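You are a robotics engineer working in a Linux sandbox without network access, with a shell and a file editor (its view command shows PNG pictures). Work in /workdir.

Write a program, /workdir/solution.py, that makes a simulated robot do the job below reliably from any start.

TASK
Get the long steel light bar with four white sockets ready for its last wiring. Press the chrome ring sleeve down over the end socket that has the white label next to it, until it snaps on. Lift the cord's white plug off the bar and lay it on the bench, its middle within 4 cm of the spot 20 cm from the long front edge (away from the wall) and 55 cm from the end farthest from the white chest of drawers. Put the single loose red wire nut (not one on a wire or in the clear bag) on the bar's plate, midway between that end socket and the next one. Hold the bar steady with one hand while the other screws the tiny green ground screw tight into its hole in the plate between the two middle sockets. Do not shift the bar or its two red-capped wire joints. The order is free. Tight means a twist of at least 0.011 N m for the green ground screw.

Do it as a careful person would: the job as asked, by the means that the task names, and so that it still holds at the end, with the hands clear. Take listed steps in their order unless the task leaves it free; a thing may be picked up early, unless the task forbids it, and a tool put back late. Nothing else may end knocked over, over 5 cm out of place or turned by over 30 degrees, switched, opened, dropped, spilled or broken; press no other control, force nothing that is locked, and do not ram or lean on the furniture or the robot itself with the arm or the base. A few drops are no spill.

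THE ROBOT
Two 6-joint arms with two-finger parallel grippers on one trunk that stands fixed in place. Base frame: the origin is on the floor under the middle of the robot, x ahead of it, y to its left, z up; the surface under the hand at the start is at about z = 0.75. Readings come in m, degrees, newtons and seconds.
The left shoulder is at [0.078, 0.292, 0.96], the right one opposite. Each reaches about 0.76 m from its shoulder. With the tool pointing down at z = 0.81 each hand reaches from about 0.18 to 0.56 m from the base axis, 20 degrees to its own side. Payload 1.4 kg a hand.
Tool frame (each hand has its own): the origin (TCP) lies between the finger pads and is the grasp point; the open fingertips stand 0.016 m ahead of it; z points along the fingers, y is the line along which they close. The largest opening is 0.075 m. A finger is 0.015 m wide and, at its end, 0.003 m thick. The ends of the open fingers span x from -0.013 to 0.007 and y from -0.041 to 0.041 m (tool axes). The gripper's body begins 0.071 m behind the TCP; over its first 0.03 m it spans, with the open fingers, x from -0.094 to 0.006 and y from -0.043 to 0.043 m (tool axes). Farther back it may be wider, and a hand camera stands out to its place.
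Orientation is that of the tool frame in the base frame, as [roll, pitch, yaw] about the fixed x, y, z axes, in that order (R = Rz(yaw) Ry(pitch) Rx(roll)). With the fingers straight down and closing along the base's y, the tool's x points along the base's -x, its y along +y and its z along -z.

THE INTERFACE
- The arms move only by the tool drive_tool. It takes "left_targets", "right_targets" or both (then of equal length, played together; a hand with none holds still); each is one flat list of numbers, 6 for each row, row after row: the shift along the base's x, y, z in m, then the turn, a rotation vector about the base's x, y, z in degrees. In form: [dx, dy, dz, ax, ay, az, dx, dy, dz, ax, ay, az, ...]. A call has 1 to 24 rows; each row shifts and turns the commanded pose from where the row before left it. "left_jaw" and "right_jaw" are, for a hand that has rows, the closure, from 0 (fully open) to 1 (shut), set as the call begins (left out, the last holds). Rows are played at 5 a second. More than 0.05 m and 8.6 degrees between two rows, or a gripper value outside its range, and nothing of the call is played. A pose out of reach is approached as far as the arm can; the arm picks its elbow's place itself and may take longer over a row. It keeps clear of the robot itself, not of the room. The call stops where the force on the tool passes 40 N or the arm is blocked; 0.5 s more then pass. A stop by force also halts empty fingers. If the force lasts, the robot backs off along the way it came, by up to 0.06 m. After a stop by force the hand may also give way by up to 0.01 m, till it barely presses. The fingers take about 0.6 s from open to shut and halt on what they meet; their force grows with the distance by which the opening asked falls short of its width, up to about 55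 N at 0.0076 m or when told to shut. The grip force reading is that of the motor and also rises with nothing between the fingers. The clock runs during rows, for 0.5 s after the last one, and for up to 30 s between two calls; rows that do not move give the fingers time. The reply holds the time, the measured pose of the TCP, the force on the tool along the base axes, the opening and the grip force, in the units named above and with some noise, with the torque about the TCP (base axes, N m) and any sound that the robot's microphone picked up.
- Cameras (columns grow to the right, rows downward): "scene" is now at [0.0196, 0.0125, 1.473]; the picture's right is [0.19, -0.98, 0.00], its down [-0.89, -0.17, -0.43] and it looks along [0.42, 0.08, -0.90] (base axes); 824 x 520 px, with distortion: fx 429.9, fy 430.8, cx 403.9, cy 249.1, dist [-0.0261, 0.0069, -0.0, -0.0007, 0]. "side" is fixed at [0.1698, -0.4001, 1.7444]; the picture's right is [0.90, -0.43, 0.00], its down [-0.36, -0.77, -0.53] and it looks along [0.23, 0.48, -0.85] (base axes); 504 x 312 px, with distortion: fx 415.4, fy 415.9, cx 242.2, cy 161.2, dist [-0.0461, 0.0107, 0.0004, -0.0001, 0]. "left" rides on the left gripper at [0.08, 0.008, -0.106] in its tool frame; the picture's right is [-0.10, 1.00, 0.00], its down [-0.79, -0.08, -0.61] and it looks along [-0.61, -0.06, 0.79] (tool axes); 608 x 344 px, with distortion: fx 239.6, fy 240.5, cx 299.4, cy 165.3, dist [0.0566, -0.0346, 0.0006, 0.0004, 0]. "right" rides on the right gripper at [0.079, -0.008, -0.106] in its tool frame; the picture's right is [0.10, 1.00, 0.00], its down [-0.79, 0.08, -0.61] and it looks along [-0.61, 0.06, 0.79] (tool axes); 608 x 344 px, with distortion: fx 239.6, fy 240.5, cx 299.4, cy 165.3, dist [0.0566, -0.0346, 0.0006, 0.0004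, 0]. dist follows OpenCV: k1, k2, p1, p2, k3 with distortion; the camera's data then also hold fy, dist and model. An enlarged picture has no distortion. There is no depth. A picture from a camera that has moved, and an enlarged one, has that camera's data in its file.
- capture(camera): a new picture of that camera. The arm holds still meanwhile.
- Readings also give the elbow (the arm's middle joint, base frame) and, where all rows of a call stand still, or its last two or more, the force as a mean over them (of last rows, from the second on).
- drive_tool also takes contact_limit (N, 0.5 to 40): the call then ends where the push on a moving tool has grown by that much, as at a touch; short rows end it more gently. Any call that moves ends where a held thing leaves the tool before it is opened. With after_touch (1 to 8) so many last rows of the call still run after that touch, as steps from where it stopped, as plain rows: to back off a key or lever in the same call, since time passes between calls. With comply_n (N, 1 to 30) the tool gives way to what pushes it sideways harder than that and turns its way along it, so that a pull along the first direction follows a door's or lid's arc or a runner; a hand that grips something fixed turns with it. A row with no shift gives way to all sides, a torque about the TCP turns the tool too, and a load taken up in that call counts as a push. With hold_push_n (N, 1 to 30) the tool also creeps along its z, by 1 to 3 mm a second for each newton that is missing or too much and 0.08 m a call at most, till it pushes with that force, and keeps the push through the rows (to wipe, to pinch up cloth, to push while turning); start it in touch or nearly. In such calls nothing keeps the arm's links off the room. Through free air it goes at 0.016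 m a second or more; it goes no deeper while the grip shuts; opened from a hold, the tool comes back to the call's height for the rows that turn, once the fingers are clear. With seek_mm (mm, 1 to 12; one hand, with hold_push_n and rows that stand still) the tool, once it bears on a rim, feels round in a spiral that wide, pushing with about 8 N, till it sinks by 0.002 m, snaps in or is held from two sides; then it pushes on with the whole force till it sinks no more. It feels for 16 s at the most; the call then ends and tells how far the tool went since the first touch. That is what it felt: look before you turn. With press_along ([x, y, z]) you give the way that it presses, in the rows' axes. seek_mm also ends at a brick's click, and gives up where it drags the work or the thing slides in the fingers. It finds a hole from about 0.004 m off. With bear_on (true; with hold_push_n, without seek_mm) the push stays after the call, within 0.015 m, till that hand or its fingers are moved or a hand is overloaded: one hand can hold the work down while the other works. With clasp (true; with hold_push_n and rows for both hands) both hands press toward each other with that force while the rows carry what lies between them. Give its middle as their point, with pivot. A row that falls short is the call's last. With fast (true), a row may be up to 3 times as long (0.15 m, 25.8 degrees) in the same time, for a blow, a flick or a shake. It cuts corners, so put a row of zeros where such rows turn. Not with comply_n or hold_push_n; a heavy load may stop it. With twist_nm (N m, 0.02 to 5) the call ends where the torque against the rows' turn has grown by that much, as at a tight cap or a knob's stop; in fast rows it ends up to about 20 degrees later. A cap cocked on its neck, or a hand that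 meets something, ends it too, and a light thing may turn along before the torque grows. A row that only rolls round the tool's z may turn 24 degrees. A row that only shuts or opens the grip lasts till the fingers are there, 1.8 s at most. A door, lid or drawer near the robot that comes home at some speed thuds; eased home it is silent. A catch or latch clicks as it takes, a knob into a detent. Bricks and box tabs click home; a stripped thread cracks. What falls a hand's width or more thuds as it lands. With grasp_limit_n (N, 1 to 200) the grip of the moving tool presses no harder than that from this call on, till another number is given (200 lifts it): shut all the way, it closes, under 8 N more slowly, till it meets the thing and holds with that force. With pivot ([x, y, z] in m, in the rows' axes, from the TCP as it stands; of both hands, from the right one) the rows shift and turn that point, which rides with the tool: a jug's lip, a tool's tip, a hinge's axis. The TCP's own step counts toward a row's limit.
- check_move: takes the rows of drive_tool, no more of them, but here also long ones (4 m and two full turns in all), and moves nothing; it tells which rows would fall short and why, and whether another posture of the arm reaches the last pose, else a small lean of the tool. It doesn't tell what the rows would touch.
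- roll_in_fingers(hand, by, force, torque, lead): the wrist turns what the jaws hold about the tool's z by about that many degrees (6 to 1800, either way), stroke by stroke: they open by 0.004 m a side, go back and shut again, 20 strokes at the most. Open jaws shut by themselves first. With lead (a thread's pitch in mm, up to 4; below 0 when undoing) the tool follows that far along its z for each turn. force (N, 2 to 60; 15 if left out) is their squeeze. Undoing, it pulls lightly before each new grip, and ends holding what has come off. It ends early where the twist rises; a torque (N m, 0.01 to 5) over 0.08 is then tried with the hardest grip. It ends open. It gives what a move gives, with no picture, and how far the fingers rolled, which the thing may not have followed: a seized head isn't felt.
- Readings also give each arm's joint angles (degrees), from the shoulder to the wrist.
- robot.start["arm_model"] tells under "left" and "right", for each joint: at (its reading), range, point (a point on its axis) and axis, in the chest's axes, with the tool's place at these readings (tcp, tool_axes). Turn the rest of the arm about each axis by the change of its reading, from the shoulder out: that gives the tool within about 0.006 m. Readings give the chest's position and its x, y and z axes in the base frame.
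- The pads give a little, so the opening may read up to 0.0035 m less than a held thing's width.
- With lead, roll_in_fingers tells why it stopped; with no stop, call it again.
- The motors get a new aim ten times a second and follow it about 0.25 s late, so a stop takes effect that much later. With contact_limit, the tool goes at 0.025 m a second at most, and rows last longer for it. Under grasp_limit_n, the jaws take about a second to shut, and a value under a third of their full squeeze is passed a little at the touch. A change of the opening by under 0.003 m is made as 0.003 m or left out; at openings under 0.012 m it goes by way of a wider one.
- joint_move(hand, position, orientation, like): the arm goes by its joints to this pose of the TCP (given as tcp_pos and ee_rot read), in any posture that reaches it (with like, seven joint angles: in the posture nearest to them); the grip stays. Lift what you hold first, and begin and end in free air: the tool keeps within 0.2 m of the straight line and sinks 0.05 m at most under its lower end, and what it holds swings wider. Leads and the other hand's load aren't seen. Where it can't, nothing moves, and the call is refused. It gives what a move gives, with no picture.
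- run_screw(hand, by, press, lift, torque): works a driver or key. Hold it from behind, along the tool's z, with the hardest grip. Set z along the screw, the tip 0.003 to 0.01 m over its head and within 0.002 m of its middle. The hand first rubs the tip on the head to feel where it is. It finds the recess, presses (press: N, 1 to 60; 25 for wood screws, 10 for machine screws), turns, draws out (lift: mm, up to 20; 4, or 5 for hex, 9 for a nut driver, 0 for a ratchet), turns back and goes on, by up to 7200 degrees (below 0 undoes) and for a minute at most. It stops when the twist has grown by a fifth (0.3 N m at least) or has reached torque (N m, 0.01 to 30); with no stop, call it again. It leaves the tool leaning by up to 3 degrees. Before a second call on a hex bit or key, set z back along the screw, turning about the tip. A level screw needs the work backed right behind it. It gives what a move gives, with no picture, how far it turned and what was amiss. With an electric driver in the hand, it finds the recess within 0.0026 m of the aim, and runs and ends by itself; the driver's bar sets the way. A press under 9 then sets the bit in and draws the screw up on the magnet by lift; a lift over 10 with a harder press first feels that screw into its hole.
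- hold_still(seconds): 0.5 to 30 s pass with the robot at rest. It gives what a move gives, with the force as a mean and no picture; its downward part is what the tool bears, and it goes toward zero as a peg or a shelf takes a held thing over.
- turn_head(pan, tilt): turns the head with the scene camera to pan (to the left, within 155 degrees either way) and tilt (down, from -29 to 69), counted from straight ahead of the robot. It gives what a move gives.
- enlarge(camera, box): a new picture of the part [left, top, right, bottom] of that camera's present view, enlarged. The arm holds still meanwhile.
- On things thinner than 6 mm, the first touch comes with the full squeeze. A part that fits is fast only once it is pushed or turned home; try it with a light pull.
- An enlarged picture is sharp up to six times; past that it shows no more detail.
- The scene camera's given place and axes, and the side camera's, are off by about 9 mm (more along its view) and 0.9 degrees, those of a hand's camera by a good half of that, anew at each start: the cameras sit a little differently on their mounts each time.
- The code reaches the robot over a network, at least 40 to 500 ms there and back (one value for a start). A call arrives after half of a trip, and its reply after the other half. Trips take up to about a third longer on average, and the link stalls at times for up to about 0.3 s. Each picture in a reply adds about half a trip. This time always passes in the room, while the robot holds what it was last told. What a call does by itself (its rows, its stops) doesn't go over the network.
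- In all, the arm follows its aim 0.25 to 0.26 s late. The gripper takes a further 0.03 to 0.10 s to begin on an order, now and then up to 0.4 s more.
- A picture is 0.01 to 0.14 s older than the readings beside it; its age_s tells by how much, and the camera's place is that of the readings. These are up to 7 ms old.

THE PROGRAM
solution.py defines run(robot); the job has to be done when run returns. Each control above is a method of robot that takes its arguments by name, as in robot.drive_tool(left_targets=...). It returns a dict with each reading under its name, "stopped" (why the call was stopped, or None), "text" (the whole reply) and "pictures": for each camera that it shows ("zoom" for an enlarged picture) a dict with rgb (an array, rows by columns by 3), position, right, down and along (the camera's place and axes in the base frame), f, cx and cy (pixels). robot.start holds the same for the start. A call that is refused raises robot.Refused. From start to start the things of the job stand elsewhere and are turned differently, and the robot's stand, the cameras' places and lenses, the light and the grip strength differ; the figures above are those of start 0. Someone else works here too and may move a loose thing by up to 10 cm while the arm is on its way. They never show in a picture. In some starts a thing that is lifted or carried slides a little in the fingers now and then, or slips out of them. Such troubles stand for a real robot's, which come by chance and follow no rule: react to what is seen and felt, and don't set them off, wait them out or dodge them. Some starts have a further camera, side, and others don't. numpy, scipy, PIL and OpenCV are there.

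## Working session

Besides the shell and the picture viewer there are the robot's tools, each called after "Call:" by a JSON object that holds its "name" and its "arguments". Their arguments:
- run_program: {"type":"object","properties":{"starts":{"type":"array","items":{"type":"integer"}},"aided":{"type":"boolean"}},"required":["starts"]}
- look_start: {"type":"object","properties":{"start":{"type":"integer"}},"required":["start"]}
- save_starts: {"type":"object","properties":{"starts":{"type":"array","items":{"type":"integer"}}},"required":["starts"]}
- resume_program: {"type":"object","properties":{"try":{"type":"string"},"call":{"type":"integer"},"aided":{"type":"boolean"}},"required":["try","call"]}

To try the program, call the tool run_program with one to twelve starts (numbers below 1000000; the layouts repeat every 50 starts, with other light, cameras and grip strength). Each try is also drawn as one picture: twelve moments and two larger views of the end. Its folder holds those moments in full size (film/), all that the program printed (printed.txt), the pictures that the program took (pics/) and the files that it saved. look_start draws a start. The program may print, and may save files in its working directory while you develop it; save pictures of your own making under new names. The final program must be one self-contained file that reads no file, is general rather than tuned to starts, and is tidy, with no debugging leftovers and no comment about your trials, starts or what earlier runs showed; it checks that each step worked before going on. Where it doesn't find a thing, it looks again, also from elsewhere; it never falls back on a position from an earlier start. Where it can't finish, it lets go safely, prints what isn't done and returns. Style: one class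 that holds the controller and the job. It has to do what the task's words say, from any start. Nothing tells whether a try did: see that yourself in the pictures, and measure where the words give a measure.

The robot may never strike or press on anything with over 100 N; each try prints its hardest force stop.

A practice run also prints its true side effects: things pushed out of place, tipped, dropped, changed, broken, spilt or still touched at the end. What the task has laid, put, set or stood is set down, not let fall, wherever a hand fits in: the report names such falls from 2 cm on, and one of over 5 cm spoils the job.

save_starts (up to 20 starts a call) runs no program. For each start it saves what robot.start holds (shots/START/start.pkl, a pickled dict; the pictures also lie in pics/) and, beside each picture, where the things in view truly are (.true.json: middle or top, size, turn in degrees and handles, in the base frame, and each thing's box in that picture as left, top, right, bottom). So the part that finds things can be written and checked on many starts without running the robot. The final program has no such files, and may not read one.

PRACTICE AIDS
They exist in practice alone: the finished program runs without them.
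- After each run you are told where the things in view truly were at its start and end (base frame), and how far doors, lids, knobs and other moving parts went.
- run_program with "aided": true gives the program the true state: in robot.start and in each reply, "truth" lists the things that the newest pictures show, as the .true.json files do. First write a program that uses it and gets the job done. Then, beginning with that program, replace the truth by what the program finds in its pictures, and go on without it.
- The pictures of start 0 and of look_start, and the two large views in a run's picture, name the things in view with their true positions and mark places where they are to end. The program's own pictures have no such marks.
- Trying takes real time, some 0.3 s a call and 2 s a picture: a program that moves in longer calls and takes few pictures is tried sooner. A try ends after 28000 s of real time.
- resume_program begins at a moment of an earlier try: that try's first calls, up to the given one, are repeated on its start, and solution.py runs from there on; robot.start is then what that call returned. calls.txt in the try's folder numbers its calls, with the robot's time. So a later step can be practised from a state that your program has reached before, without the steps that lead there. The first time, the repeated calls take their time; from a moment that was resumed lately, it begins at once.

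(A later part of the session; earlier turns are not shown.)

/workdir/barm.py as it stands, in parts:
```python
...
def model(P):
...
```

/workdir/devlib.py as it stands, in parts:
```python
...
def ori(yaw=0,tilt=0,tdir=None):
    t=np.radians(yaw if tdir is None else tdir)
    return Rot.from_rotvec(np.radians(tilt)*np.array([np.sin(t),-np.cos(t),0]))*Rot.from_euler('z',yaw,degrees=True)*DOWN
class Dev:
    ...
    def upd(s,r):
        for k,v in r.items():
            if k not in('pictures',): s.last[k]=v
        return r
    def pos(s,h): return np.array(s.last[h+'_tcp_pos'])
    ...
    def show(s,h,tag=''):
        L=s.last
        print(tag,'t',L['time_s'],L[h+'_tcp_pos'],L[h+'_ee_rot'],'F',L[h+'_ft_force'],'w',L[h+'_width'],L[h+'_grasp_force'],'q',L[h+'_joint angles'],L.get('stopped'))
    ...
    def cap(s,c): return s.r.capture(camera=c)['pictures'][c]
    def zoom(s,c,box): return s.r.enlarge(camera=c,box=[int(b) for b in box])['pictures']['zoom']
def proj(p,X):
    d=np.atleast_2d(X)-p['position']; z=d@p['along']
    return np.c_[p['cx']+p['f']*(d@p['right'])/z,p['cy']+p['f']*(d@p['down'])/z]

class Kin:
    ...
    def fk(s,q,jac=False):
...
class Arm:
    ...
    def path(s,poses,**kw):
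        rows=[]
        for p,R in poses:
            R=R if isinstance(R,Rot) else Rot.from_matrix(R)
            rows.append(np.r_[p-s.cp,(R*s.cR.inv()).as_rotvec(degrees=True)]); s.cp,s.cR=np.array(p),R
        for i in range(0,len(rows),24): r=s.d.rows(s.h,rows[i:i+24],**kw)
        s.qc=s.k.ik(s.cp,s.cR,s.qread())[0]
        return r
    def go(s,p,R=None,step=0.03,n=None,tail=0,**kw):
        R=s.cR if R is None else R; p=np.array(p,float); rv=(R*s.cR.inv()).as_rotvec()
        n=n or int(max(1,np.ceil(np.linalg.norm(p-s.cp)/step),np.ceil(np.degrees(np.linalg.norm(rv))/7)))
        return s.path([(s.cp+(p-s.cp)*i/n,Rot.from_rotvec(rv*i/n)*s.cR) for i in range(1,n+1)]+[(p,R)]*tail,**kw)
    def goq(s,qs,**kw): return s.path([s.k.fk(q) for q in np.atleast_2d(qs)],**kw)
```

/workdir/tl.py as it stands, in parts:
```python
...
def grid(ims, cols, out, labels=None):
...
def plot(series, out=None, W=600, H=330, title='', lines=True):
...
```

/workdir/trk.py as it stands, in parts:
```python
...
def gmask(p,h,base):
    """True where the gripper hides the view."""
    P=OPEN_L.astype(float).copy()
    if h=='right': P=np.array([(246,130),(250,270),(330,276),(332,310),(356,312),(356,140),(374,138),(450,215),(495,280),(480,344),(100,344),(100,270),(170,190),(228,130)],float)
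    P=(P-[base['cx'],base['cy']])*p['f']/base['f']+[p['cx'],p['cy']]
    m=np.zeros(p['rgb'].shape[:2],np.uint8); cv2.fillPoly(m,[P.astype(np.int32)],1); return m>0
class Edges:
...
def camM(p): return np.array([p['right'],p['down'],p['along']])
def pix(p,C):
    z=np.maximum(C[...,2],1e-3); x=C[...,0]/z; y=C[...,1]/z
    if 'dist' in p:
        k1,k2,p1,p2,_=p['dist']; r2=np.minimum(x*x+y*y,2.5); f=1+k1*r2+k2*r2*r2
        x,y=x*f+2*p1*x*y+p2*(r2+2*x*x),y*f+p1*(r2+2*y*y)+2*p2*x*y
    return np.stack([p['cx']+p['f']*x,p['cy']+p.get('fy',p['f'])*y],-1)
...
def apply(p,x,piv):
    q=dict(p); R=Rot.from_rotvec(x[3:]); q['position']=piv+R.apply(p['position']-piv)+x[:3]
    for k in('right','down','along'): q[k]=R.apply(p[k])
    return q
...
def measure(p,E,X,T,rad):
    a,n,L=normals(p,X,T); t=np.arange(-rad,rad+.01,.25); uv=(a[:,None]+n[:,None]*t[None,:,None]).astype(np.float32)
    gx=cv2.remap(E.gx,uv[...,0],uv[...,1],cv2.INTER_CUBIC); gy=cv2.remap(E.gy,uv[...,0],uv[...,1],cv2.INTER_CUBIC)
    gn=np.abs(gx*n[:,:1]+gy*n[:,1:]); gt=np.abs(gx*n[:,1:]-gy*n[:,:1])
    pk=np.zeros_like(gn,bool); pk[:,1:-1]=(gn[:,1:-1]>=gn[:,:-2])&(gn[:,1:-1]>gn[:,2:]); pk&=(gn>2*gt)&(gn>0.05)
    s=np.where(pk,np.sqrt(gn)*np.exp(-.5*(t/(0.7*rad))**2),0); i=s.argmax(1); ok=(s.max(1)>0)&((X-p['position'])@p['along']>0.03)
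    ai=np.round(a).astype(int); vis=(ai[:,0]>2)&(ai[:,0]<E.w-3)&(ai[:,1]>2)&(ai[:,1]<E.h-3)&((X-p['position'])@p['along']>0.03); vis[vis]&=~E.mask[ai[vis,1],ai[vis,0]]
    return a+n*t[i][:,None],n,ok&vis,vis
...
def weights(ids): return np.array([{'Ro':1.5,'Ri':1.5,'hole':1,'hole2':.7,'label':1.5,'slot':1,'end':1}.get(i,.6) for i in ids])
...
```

View /workdir/v/a.png

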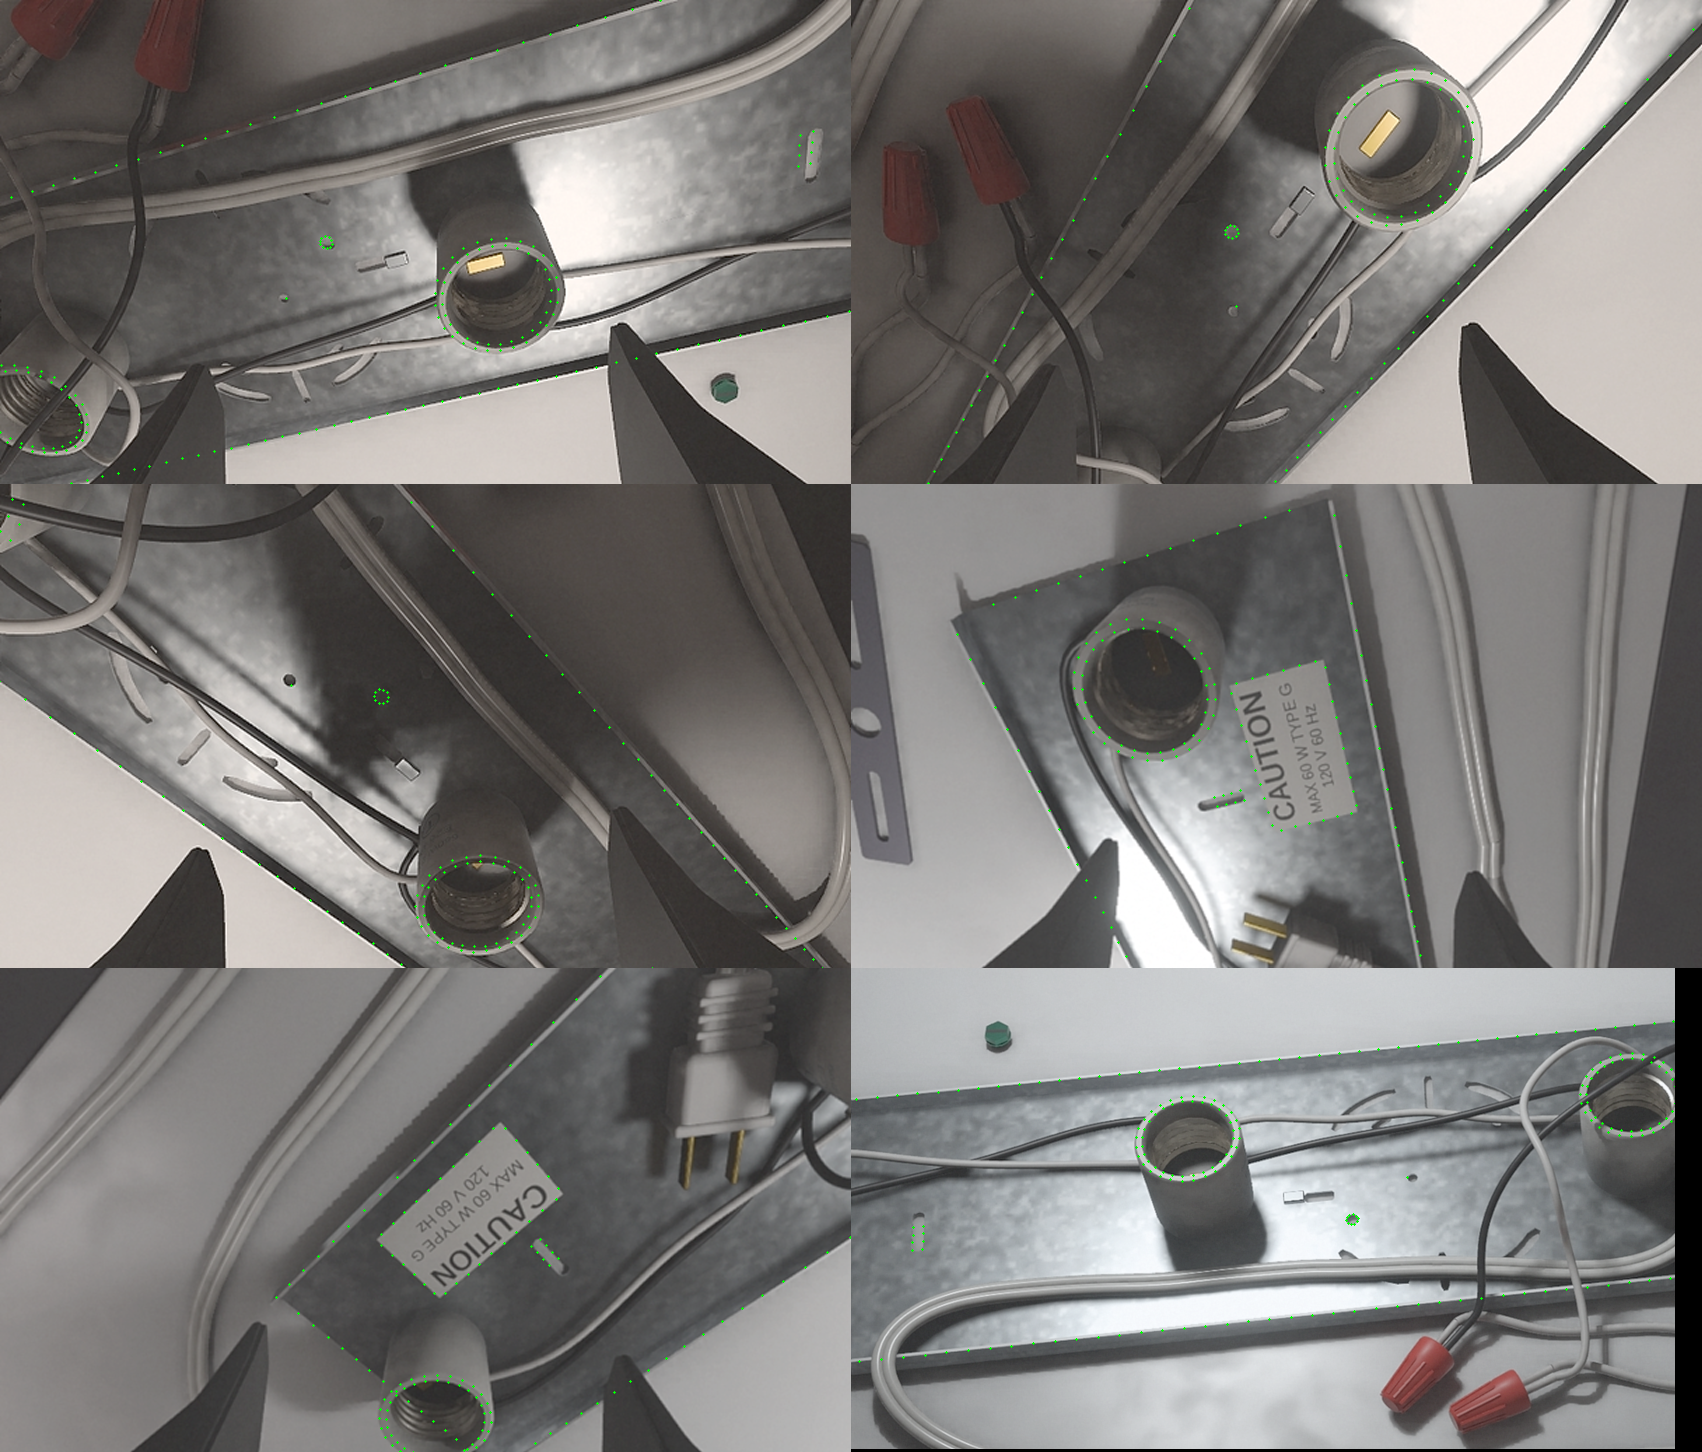

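```bash
cd /workdir
cat > solution.py <<'EOF'
import os,sys
sys.path.insert(0,'/workdir')
from devlib import *
def run(robot):
    d=Dev(robot); L=Arm(d,'left'); R=Arm(d,'right'); log=[]
    def rec(tag,p): log.append((tag,p,{k:v for k,v in d.last.items() if k not in('pictures','arm_model','text')}))
    R.go([0.27,-0.42,1.0],ori(-30))
    d.upd(robot.turn_head(pan=0,tilt=55)); p=d.cap('scene')
    for yaw,jaw in ((-90,0),(-90,1),(-180+45,0.9),(0,0.9)):
        L.go([0.43,0.02,0.88],ori(yaw),jaw=jaw,tail=4); d.show('left')
        u,v=proj(p,d.pos('left'))[0]; rec('scenez',d.zoom('scene',[u-68,v-53,u+69,v+33]))
    L.go([0.5,0.15,0.9],ori(0,20),jaw=0,tail=4)
    rec('left',d.cap('left'))
    for b in ([170,115,271,172],[317,100,418,157]): rec('leftz',d.zoom('left',b))
    for jaw in (0.5,0.8,0.88,1):
        L.go(L.cp,jaw=jaw,tail=5); d.show('left'); rec('leftz',d.zoom('left',[242,110,343,167]))
    pickle.dump(log,open('log.pkl','wb'))
EOF
```

```text
(no output)
```

Call:
{"name": "run_program", "arguments": {"starts": [0]}}

```text
start 0: the program ran to its end; ended at 35 s after 23 calls; force stops 0; side effects: none; picture: runs/008_start0/film.png
truly, at the start (base frame, m): fourth lampholder middle [0.529, -0.147, 0.767], turned to 0.0 degrees (shut -2.0, open 2.0); extension cord plug middle [0.506, -0.038, 0.76], turned -121.0 degrees; bench top top [0.46, -0.11, 0.75], turned -90.0 degrees; spare wire nut middle [0.312, -0.083, 0.762], turned -38.0 degrees; light bar last gap top [0.514, -0.076, 0.752], turned -84.0 degrees; vanity light bar middle [0.507, 0.069, 0.76], turned -84.0 degrees; wire nut middle [0.428, 0.068, 0.757], turned -127.0 degrees; black wire splice middle [0.437, 0.062, 0.757], turned -127.0 degrees; wire nut middle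 [0.418, 0.044, 0.757], turned -152.0 degrees; white wire splice middle [0.423, 0.035, 0.757], turned -152.0 degrees; second lampholder middle [0.499, 0.142, 0.767], turned to 0.0 degrees (shut -2.0, open 2.0); white lead middle [0.494, 0.016, 0.78]; black lead middle [0.501, 0.012, 0.784]; live cord tail middle [0.447, 0.001, 0.753]; plug-in lampholder middle [0.49, -0.645, 0.803], turned -90.0 degrees; neutral cord tail middle [0.431, -0.015, 0.753]
truly, at the end (base frame, m): fourth lampholder middle [0.529, -0.147, 0.767], turned to 0.0 degrees (shut -2.0, open 2.0); extension cord plug middle [0.506, -0.038, 0.76], turned -121.0 degrees; bench top top [0.46, -0.11, 0.75], turned -90.0 degrees; spare wire nut middle [0.312, -0.083, 0.762], turned -38.0 degrees; light bar last gap top [0.514, -0.076, 0.752], turned -84.0 degrees; vanity light bar middle [0.507, 0.069, 0.76], turned -84.0 degrees; second lampholder middle [0.499, 0.142, 0.767], turned to 0.0 degrees (shut -2.0, open 2.0); green ground screw middle [0.57, 0.22, 0.753], turned -90.0 degrees; wire nut middle [0.428, 0.068, 0.757], turned -127.0 degrees; white lead middle [0.494, 0.016, 0.78]; black lead middle [0.501, 0.012, 0.784]; first lampholder middle [0.485, 0.286, 0.767], turned to 0.0 degrees (shut -2.0, open 2.0); wire nut middle [0.418, 0.044, 0.757], turned -152.0 degrees; third lampholder middle [0.514, -0.003, 0.767], turned to 0.0 degrees (shut -2.0, open 2.0); live cord tail middle [0.447, 0.001, 0.753]; neutral cord tail middle [0.431, -0.015, 0.753]
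truly, parts that move: fourth lampholder turns from -2 (shut) to 2 (open) degrees: 0 at the start, 0 to 0 on the way, 0 at the end; second lampholder turns from -2 (shut) to 2 (open) degrees: 0 at the start, 0 to 0 on the way, 0 at the end; first lampholder turns from -2 (shut) to 2 (open) degrees: 0 at the start, 0 to 0 on the way, 0 at the end; third lampholder turns from -2 (shut) to 2 (open) degrees: 0 at the start, 0 to 0 on the way, 0 at the end
 t 7.8 [0.4313, 0.022, 0.884] [179.7, 0.3, 90.5] F [-2.2, 3.3, -0.1] w 0.075 0.1 q [40.9, 55.8, 0.0, 44.3, 79.5, 89.9, -48.7] None
 t 10.9 [0.4313, 0.0219, 0.8803] [179.9, 0.2, 90.4] F [2.9, -2.3, 0.5] w 0.0 41.7 q [40.9, 56.0, 0.0, 44.8, 79.0, 89.9, -48.7] None
 t 14.3 [0.4306, 0.0228, 0.874] [-179.0, 0.1, 45.5] F [4.7, -4.4, 0.0] w 0.008 0.1 q [42.2, 46.8, 0.0, 63.0, 71.3, 89.9, -92.2] None
 t 20.3 [0.428, 0.0201, 0.8738] [179.7, -0.5, 179.4] F [2.5, -1.4, -1.1] w 0.008 0.0 q [34.2, 60.4, 0.0, 38.0, 82.2, 89.9, 33.6] None
 t 26.8 [0.5009, 0.1509, 0.896] [180.0, 19.4, -179.7] F [5.8, -2.1, 0.0] w 0.038 0.1 q [19.2, 37.1, 0.0, 74.1, 50.4, 96.3, 18.5] None
 t 29.4 [0.5011, 0.1516, 0.8958] [179.9, 19.3, 179.9] F [1.3, -1.5, -1.2] w 0.015 0.0 q [19.2, 37.1, 0.0, 74.1, 50.5, 96.3, 18.1] None
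 t 31.9 [0.501, 0.1513, 0.8959] [179.9, 19.3, 179.9] F [0.1, -0.4, -1.1] w 0.01 0.0 q [19.2, 37.1, 0.0, 74.1, 50.5, 96.3, 18.1] None
 t 34.5 [0.5011, 0.1515, 0.8961] [179.9, 19.3, 179.9] F [-1.3, 0.8, -1.8] w 0.0 42.0 q [19.2, 37.1, 0.0, 74.1, 50.5, 96.3, 18.1] None
```

```bash
cd /workdir; python3 -c "
from tl import *
log=pickle.load(open('runs/008_start0/log.pkl','rb'))
g=lambda p:(255*(p['rgb'][...,::-1]/255.)**.6).astype(np.uint8)
grid([g(l[1]) for l in log[:4]],2,'v/a.png')
grid([g(l[1]) for l in log[5:]],3,'v/b.png')
for l in log: print(l[0],l[1]['f'],l[1]['cx'],l[1]['cy'],l[2]['left_width'])
"
```

```text
scenez 2583.8 492.5 259.1 0.075
scenez 2583.8 486.4 253.2 0.0
scenez 2583.8 492.5 235.1 0.008
scenez 2582.1 480.4 229.2 0.008
left 239.6 299.4 165.3 0.075
leftz 1461.6 779.9 304.8 0.075
leftz 1461.4 -106.7 395.3 0.075
leftz 1446.3 345.3 333.5 0.038
leftz 1446.3 345.3 333.5 0.015
leftz 1446.3 345.3 333.5 0.01
leftz 1446.3 345.3 333.5 0.0
```

View /workdir/v/a.png

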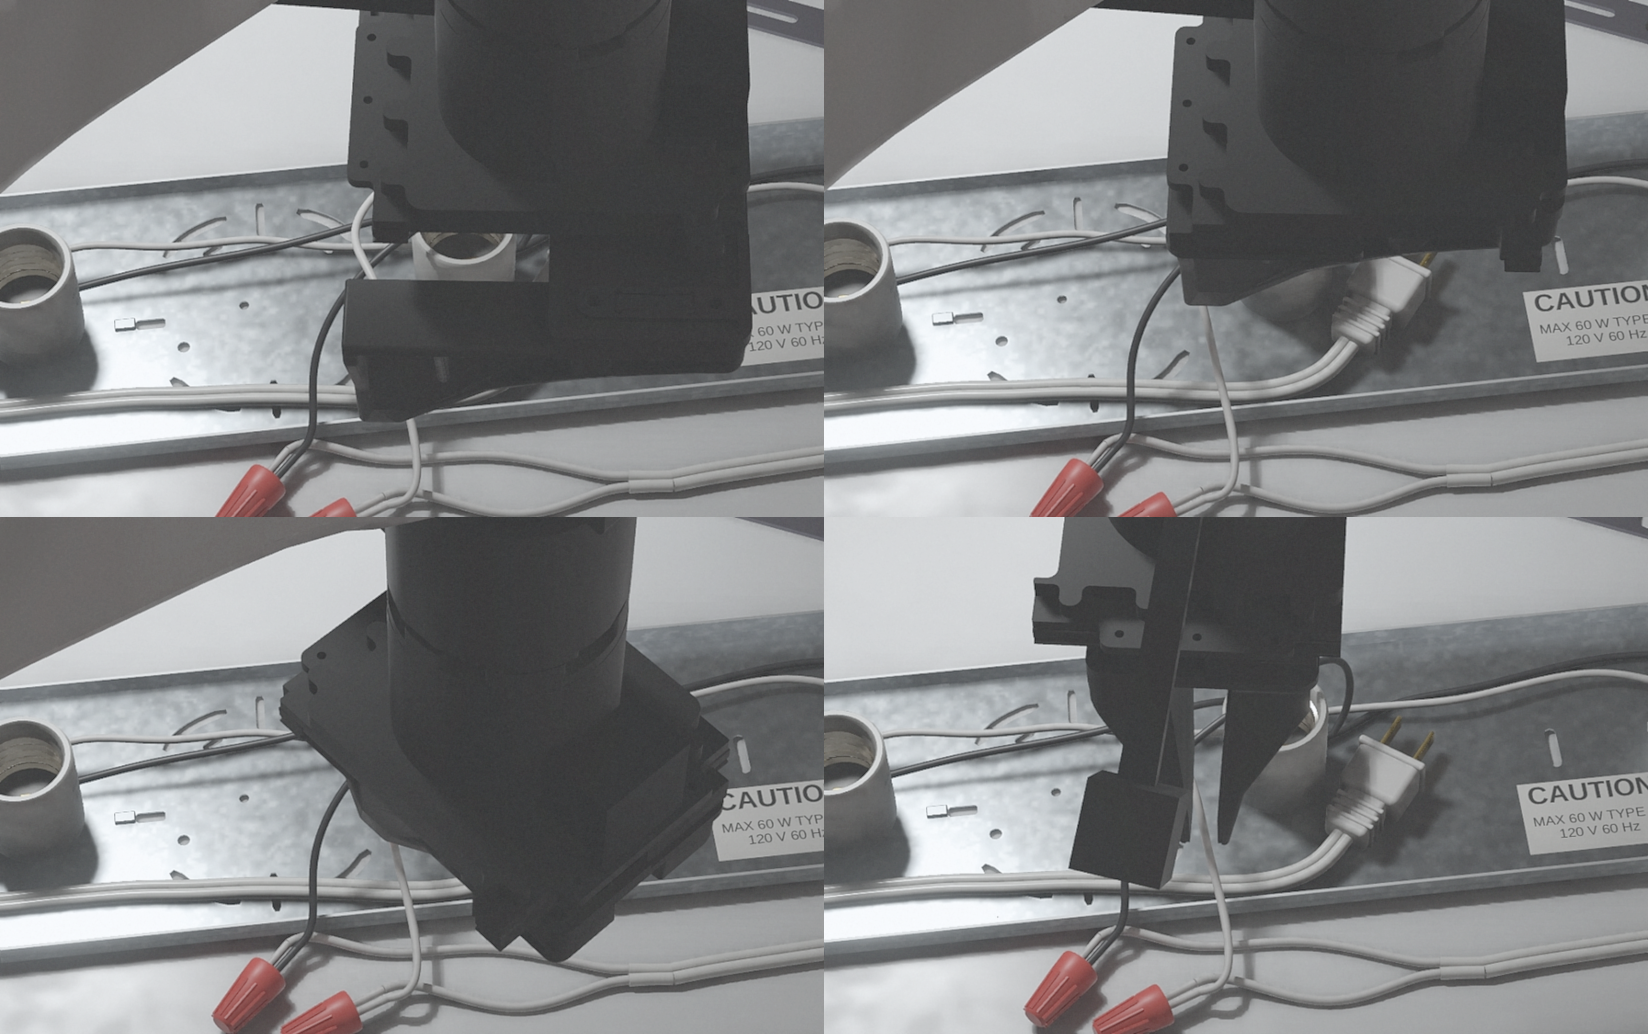

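View /workdir/v/b.png

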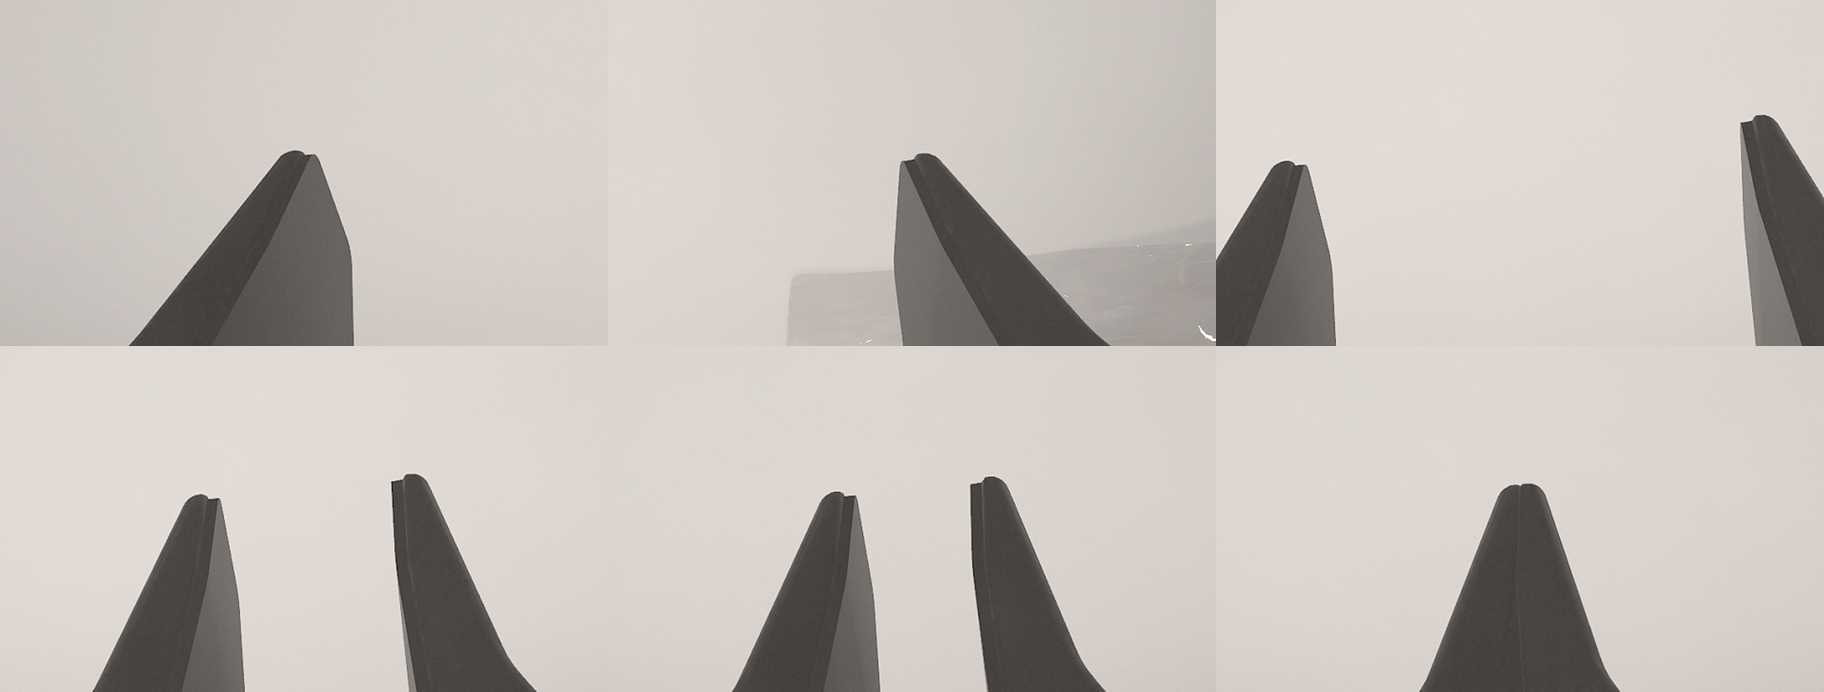

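```bash
cd /workdir; cat > fiterr.py <<'EOF'
from trk import *
log=pickle.load(open('runs/007_start0/log.pkl','rb')); P,vs=pickle.load(open('ba7.pkl','rb')); st=pickle.load(open('shots/0/start.pkl','rb'))
X,T,ids=model(P); w=weights(ids)
for h in('left','right'):
    K=Kin(st,h); D=[]
    for i,x,piv in vs:
        tag,p,L=log[i]
        if tag!=h: continue
        q=K.ik(np.array(L[h+'_tcp_pos']),rpy(L[h+'_ee_rot']),np.array(L[h+'_joint angles'])[Kin.IDX])[0]
        ms=[]
        for pp in (p,log[i+1][1]):
            m,n,ok,vis=measure(apply(pp,x,piv),Edges(pp,gmask(pp,h,p)),X,T,1.5); ms.append((pp,X[ok],m[ok],n[ok]))
        D.append((i,q,ms))
    def cam(th,q,pp):
        p0,R0,J=K.fk(q,True)
        g=J[2]*180/np.pi
        p1,R1=K.fk(q+th[:6]-np.array([0,th[12],th[13],th[14],0,0])*g)
        c=R0.T@(pp['position']-p0)+th[6:9]/1000; M=camM(pp)@R0@Rot.from_rotvec(th[9:12],degrees=True).as_matrix().T@R1.T
        return p1+R1@c+th[15:18]/1000,M
    sd=np.r_[[2]*6,[10]*3,[.6]*3,[2,2,4],[1,1,1]]
    def res(th,each=False):
        r=[]
        for i,q,ms in D:
            rr=[]
            for pp,Xo,m,n in ms:
                c,M=cam(th,q,pp); rr.append(((pix(pp,(Xo-c)@M.T)-m)*n).sum(1)*240/pp['f'])
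            r.append(np.concatenate(rr))
        return r if each else np.r_[np.concatenate(r)/3,th/sd]
    s=so.least_squares(res,np.zeros(18)); print(h,s.x.round(2)); print([round(float(np.sqrt((r**2).mean())),2) for r in res(s.x,True)])
    for i,q,ms in D:
        p0,R0,J=K.fk(q,True); th=s.x; p1,R1=K.fk(q+th[:6]-np.array([0,th[12],th[13],th[14],0,0])*J[2]*180/np.pi); print(i,q.round(0),((p1-p0)*1000).round(1),Rot.from_matrix(R1@R0.T).as_rotvec(degrees=True).round(1))
EOF
python3 fiterr.py
```

```text
left [-0.09 -0.43 -0.24 -0.13 -0.03 -3.18 -8.44  0.91 14.81 -0.71 -0.51  0.17
  0.61  0.7   5.25 -1.07 -1.1   1.43]
[0.69, 0.74, 0.9, 1.61, 1.38, 1.05, 0.9, 1.63, 0.74]
8 [ 7. 31. 79. 70. 90.  7.] [2.2 2.7 1.4] [-0.1 -0.7 -3.1]
10 [10. 49. 62. 69. 90.  9.] [2.4 2.6 1.3] [-0.1 -0.6 -3.1]
12 [21. 57. 46. 76. 90. 20.] [2.2 2.3 1.3] [-0.2 -0.6 -3.1]
14 [ 26.  71.  23.  86.  90. -14.] [3.8 1.5 1.3] [-0.3 -0.5 -3.1]
16 [ 31.  49.  67.  66.  90. -79.] [ 3.8 -1.1  1.5] [-0.3 -0.3 -3.1]
18 [20. 54. 58. 69. 90. 79.] [-0.4  1.4  1.5] [-0.2 -0.4 -3.1]
20 [34. 56. 47. 57. 90. -1.] [1.8 2.6 1.2] [ 0.8 -0.6 -2.9]
22 [29. 33. 70. 67. 91.  8.] [1.9 2.3 1.6] [ 0.3 -0.5 -3. ]
24 [ 9. 55. 55. 55. 90. -1.] [1.2 3.  1.4] [ 0.8 -0.3 -3. ]
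right [ 0.05  0.33 -0.7   0.63  0.47 -4.52  3.92 -3.52  0.4   0.45 -0.3  -0.24
  0.34  0.94  3.1  -0.8   5.56  0.53]
[0.97, 1.2, 0.61, 1.02, 1.06, 1.29, 0.98, 1.11]
30 [ 7. 31. 78. 70. 90.  7.] [ 0.2 -4.5 -0.5] [-0.5  0.4  4.6]
32 [14. 52. 57. 71. 90. 14.] [-0.2 -4.6 -1.3] [-0.6  0.3  4.6]
34 [27. 71. 19. 88. 90.  7.] [ 0.5 -4.7 -1.7] [-0.7  0.2  4.6]
36 [ 26.  64.  38.  79.  90. -43.] [ 2.7 -2.4 -1.4] [-0.6  0.3  4.6]
38 [18. 57. 51. 73. 90. 67.] [-3.4 -3.6 -1.9] [-0.5  0.4  4.6]
40 [34. 57. 46. 58. 90. -0.] [ 0.7 -4.8 -2.7] [-2.1 -0.4  4.2]
42 [29. 34. 68. 69. 91.  8.] [ 1.1 -4.5 -1.1] [-1.4  0.1  4.4]
44 [ 7. 53. 57. 54. 90.  2.] [-1.3 -4.6 -2.2] [-1.7  0.6  4.3]
```

```bash
cd /workdir
cat > solution.py <<'EOF'
import os,sys
sys.path.insert(0,'/workdir')
from devlib import *
def run(robot):
    d=Dev(robot); h='left'; a=Arm(d,h); log={}
    rng=np.random.default_rng(0)
    a.go([0.48,0.12,0.86],ori(0))
    for mode in ('zero','tiny','gain.5','gain1','osc','joint'):
        out=[]
        for t in range(6):
            T=np.array([0.48,0.12,0.84])+rng.uniform(-.01,.01,3); R=ori(0)
            a.go(T+[*rng.uniform(-.01,.01,2),0.02],R); a.go(T,R,step=0.01)
            qT=a.qc.copy(); seq=[np.r_[d.pos(h)-T,a.q()-qT]]
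            for i in range(8):
                e=T-d.pos(h)
                if mode=='zero': a.go(a.cp,n=4)
                elif mode=='tiny': a.path([(T+[0,0.0002*(-1)**k,0],R) for k in range(8)]+[(T,R)])
                elif mode=='gain.5': a.go(a.cp+.5*e)
                elif mode=='gain1': a.go(a.cp+e)
                elif mode=='osc': a.goq([qT+np.array([.3,1.2,1,.6,.4,0])*(-1)**k*(1-k/8) for k in range(9)])
                elif mode=='joint': a.goq(a.qc+.6*(qT-a.q()))
                seq.append(np.r_[d.pos(h)-T,a.q()-qT])
            out.append(seq)
        log[mode]=np.array(out)
    pickle.dump(log,open('log.pkl','wb'))
EOF
```

```text
(no output)
```

Call:
{"name": "run_program", "arguments": {"starts": [0]}}

```text
start 0: the program ran to its end; ended at 561 s after 361 calls; force stops 0; side effects: none; picture: runs/009_start0/film.png
truly, at the start (base frame, m): fourth lampholder middle [0.529, -0.147, 0.767], turned to 0.0 degrees (shut -2.0, open 2.0); extension cord plug middle [0.506, -0.038, 0.76], turned -121.0 degrees; bench top top [0.46, -0.11, 0.75], turned -90.0 degrees; spare wire nut middle [0.312, -0.083, 0.762], turned -38.0 degrees; light bar last gap top [0.514, -0.076, 0.752], turned -84.0 degrees; vanity light bar middle [0.507, 0.069, 0.76], turned -84.0 degrees; wire nut middle [0.428, 0.068, 0.757], turned -127.0 degrees; black wire splice middle [0.437, 0.062, 0.757], turned -127.0 degrees; wire nut middle [0.418, 0.044, 0.757], turned -152.0 degrees; white wire splice middle [0.423, 0.035, 0.757], turned -152.0 degrees; second lampholder middle [0.499, 0.142, 0.767], turned to 0.0 degrees (shut -2.0, open 2.0); white lead middle [0.494, 0.016, 0.78]; black lead middle [0.501, 0.012, 0.784]; live cord tail middle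 [0.447, 0.001, 0.753]; plug-in lampholder middle [0.49, -0.645, 0.803], turned -90.0 degrees; neutral cord tail middle [0.431, -0.015, 0.753]
truly, at the end (base frame, m): fourth lampholder middle [0.529, -0.147, 0.767], turned to 0.0 degrees (shut -2.0, open 2.0); extension cord plug middle [0.506, -0.038, 0.76], turned -121.0 degrees; bench top top [0.46, -0.11, 0.75], turned -90.0 degrees; spare wire nut middle [0.312, -0.083, 0.762], turned -38.0 degrees; light bar last gap top [0.514, -0.076, 0.752], turned -84.0 degrees; vanity light bar middle [0.507, 0.069, 0.76], turned -84.0 degrees; second lampholder middle [0.499, 0.142, 0.767], turned to 0.0 degrees (shut -2.0, open 2.0); black wire splice middle [0.437, 0.062, 0.757], turned -127.0 degrees; wire nut middle [0.428, 0.068, 0.757], turned -127.0 degrees; white lead middle [0.494, 0.016, 0.78]; black lead middle [0.501, 0.012, 0.784]; wire nut middle [0.418, 0.044, 0.757], turned -152.0 degrees; white wire splice middle [0.423, 0.035, 0.757], turned -152.0 degrees; third lampholder middle [0.514, -0.003, 0.767], turned to 0.0 degrees (shut -2.0, open 2.0); live cord tail middle [0.447, 0.001, 0.753]; neutral cord tail middle [0.431, -0.015, 0.753]
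truly, parts that move: fourth lampholder turns from -2 (shut) to 2 (open) degrees: 0 at the start, 0 to 0 on the way, 0 at the end; second lampholder turns from -2 (shut) to 2 (open) degrees: 0 at the start, 0 to 0 on the way, 0 at the end; third lampholder turns from -2 (shut) to 2 (open) degrees: 0 at the start, 0 to 0 on the way, 0 at the end; first lampholder turns from -2 (shut) to 2 (open) degrees: 0 at the start, 0 to 0 on the way, 0 at the end
```

```bash
cd /workdir; python3 -c "
from tl import *
log=pickle.load(open(sorted(glob.glob('runs/*/log.pkl'))[-1],'rb'))
ims=[]
for m,v in log.items():
    for k in range(3): ims.append(plot([(range(9),s[:,k]*1000) for s in v],W=420,H=200,title=m+' '+'xyz'[k]))
grid(ims,3,'v/a.png')
"
```

```text
(no output)
```

View /workdir/v/a.png

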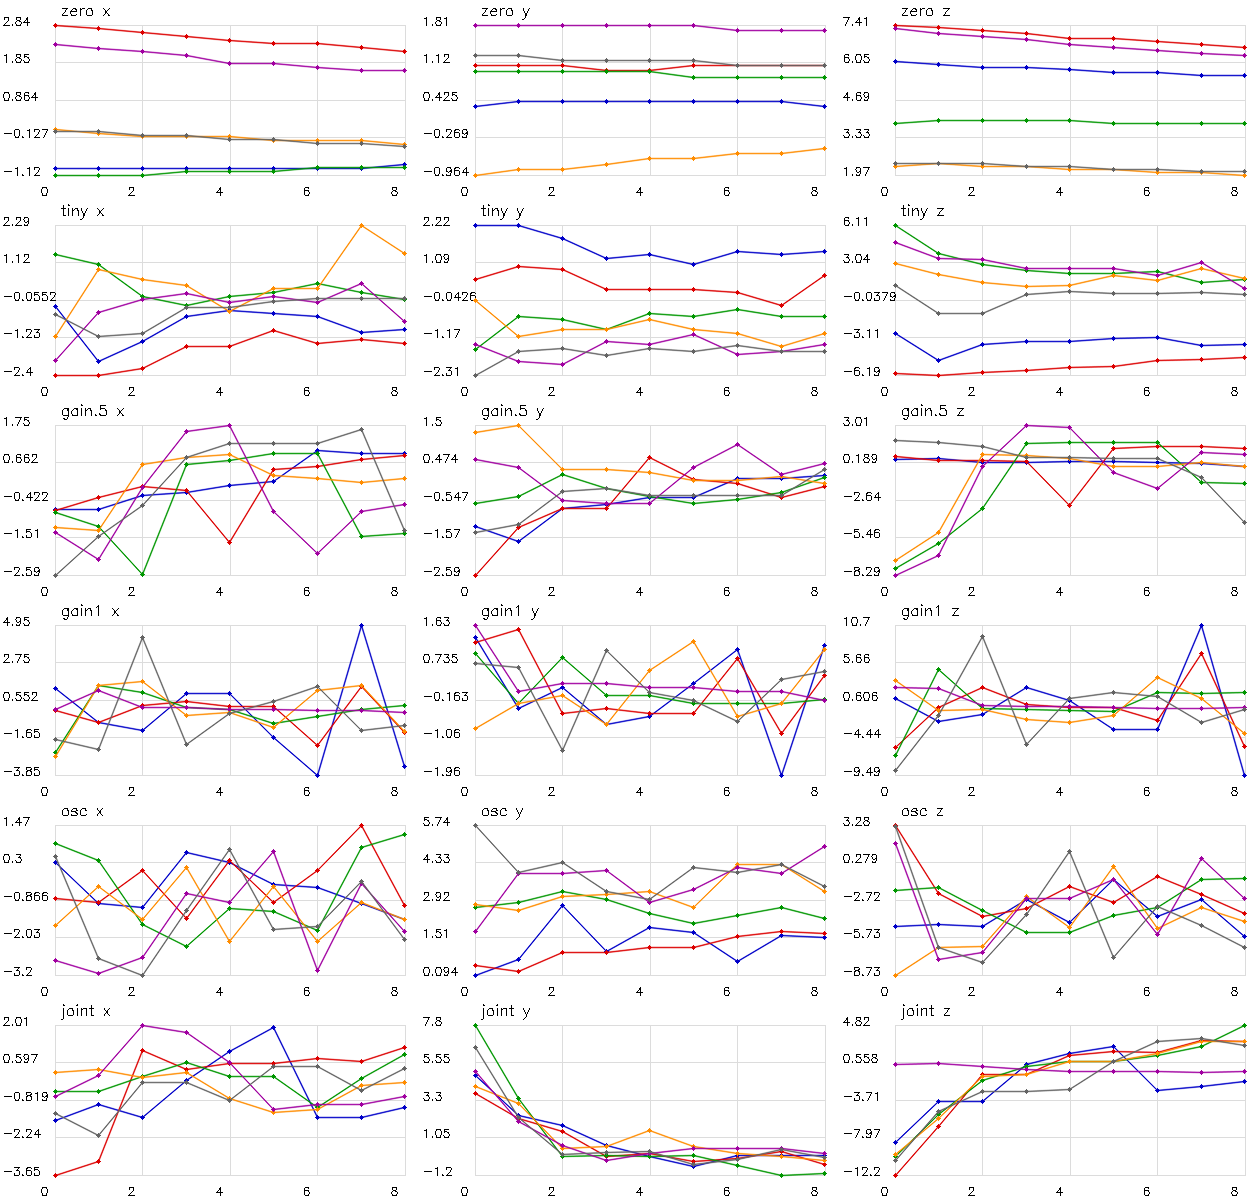

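```bash
cd /workdir; cat > solution.py <<'EOF'
import os,sys
sys.path.insert(0,'/workdir')
from devlib import *
def run(robot):
    d=Dev(robot); h='left'; a=Arm(d,h); log=[]
    def rec(tag):
        q=a.q(); J=a.k.fk(q,True)[2]*180/np.pi
        log.append((tag,a.qc.copy(),q,J.T@np.r_[d.last[h+'_ft_force'],d.last[h+'_wrist_torque']],a.cp.copy(),d.pos(h),d.last['time_s']))
    a.go([0.48,0.12,0.86],ori(0)); a.go([0.48,0.12,0.84],ori(0),step=0.005); rec('go')
    for v,n in (([0,0,-.0005],16),([0,0,.0005],24),([.0005,0,0],12),([-.0005,0,0],16),([0,.0005,0],10),([0,-.0005,0],12),([0,0,-.002],10),([0,0,.002],10)):
        for i in range(n):
            a.go(a.cp+v,tail=2); rec(str(v))
    for i in range(10): a.go(a.cp+[0,0,-.006*(-1)**i],n=12,tail=2); rec('slow')
    pickle.dump(log,open('log.pkl','wb'))
    print(d.last['text'])
EOF
```

```text
(no output)
```

Call:
{"name": "run_program", "arguments": {"starts": [0]}}

```text
start 0: the program ran to its end; ended at 192 s after 122 calls; force stops 0; side effects: none; picture: runs/010_start0/film.png
truly, at the start (base frame, m): fourth lampholder middle [0.529, -0.147, 0.767], turned to 0.0 degrees (shut -2.0, open 2.0); extension cord plug middle [0.506, -0.038, 0.76], turned -121.0 degrees; bench top top [0.46, -0.11, 0.75], turned -90.0 degrees; spare wire nut middle [0.312, -0.083, 0.762], turned -38.0 degrees; light bar last gap top [0.514, -0.076, 0.752], turned -84.0 degrees; vanity light bar middle [0.507, 0.069, 0.76], turned -84.0 degrees; wire nut middle [0.428, 0.068, 0.757], turned -127.0 degrees; black wire splice middle [0.437, 0.062, 0.757], turned -127.0 degrees; wire nut middle [0.418, 0.044, 0.757], turned -152.0 degrees; white wire splice middle [0.423, 0.035, 0.757], turned -152.0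 degrees; second lampholder middle [0.499, 0.142, 0.767], turned to 0.0 degrees (shut -2.0, open 2.0); white lead middle [0.494, 0.016, 0.78]; black lead middle [0.501, 0.012, 0.784]; live cord tail middle [0.447, 0.001, 0.753]; plug-in lampholder middle [0.49, -0.645, 0.803], turned -90.0 degrees; neutral cord tail middle [0.431, -0.015, 0.753]
truly, at the end (base frame, m): fourth lampholder middle [0.529, -0.147, 0.767], turned to 0.0 degrees (shut -2.0, open 2.0); extension cord plug middle [0.506, -0.038, 0.76], turned -121.0 degrees; bench top top [0.46, -0.11, 0.75], turned -90.0 degrees; spare wire nut middle [0.312, -0.083, 0.762], turned -38.0 degrees; light bar last gap top [0.514, -0.076, 0.752], turned -84.0 degrees; vanity light bar middle [0.507, 0.069, 0.76], turned -84.0 degrees; second lampholder middle [0.499, 0.142, 0.767], turned to 0.0 degrees (shut -2.0, open 2.0); black wire splice middle [0.437, 0.062, 0.757], turned -127.0 degrees; wire nut middle [0.428, 0.068, 0.757], turned -127.0 degrees; white lead middle [0.494, 0.016, 0.78]; black lead middle [0.501, 0.012, 0.784]; wire nut middle [0.418, 0.044, 0.757], turned -152.0 degrees; white wire splice middle [0.423, 0.035, 0.757], turned -152.0 degrees; third lampholder middle [0.514, -0.003, 0.767], turned to 0.0 degrees (shut -2.0, open 2.0); live cord tail middle [0.447, 0.001, 0.753]; neutral cord tail middle [0.431, -0.015, 0.753]
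truly, parts that move: fourth lampholder turns from -2 (shut) to 2 (open) degrees: 0 at the start, 0 to 0 on the way, 0 at the end; second lampholder turns from -2 (shut) to 2 (open) degrees: 0 at the start, 0 to 0 on the way, 0 at the end; third lampholder turns from -2 (shut) to 2 (open) degrees: 0 at the start, 0 to 0 on the way, 0 at the end
time_s: 192.2
left_tcp_pos: [0.4768, 0.1194, 0.8411]
left_ee_rot: [179.9, -0.4, 179.9]
left_ft_force: [-3.3, 1.2, -0.8]
left_mean force: [-3.91, 1.58, -1.34]
left_wrist_torque: [-0.01, 0.01, -0.01]
left_width: 0.075
left_grasp_force: 0.0
left_joint angles: [21.4, 58.4, 0.0, 49.2, 72.8, 89.9, 21.2]
left_elbow: [0.288, 0.211, 1.098]
right_tcp_pos: [0.3221, -0.5319, 0.932]
right_ee_rot: [-179.4, 0.4, 179.8]
right_ft_force: [1.2, 0.0, -0.5]
right_mean force: [0.2, 0.04, 0.22]
right_wrist_torque: [-0.05, -0.05, -0.01]
right_width: 0.075
right_grasp_force: 0.0
right_joint angles: [-37.1, 24.8, 0.0, 85.1, 69.5, 90.2, -36.9]
right_elbow: [0.164, -0.3791, 1.2]
left joints allow a turn about the tool's z of: [140.0, -90.0]
chest position: [-0.0, -0.0002, 0.9602]
chest axes: [[1.0, 0.0, 0.0], [0.0, 1.0, 0.0], [0.0, 0.0, 1.0]]
head pan, tilt: [10.7, 64.6]
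```

```bash
cd /workdir; python3 -c "
from tl import *
log=pickle.load(open(sorted(glob.glob('runs/*/log.pkl'))[-1],'rb'))
qc=np.array([l[1] for l in log]); q=np.array([l[2] for l in log]); tau=np.array([l[3] for l in log]); n=range(len(log))
ims=[]
for j,kp in zip(range(5),(80,80,80,10,10)):
    ims.append(plot([(n,qc[:,j]-qc[0,j]),(n,q[:,j]-qc[0,j]),(n,q[:,j]-qc[0,j]-np.degrees(tau[:,j]/kp))],W=1500,H=230,title=f'j{j} cmd blue, meas red, meas-tau/kp green'))
E=np.array([l[5]-l[4] for l in log])*1000
ims.append(plot([(n,E[:,k]) for k in range(3)],W=1500,H=230))
grid(ims,1,'v/a.png')
"
```

```text
(no output)
```

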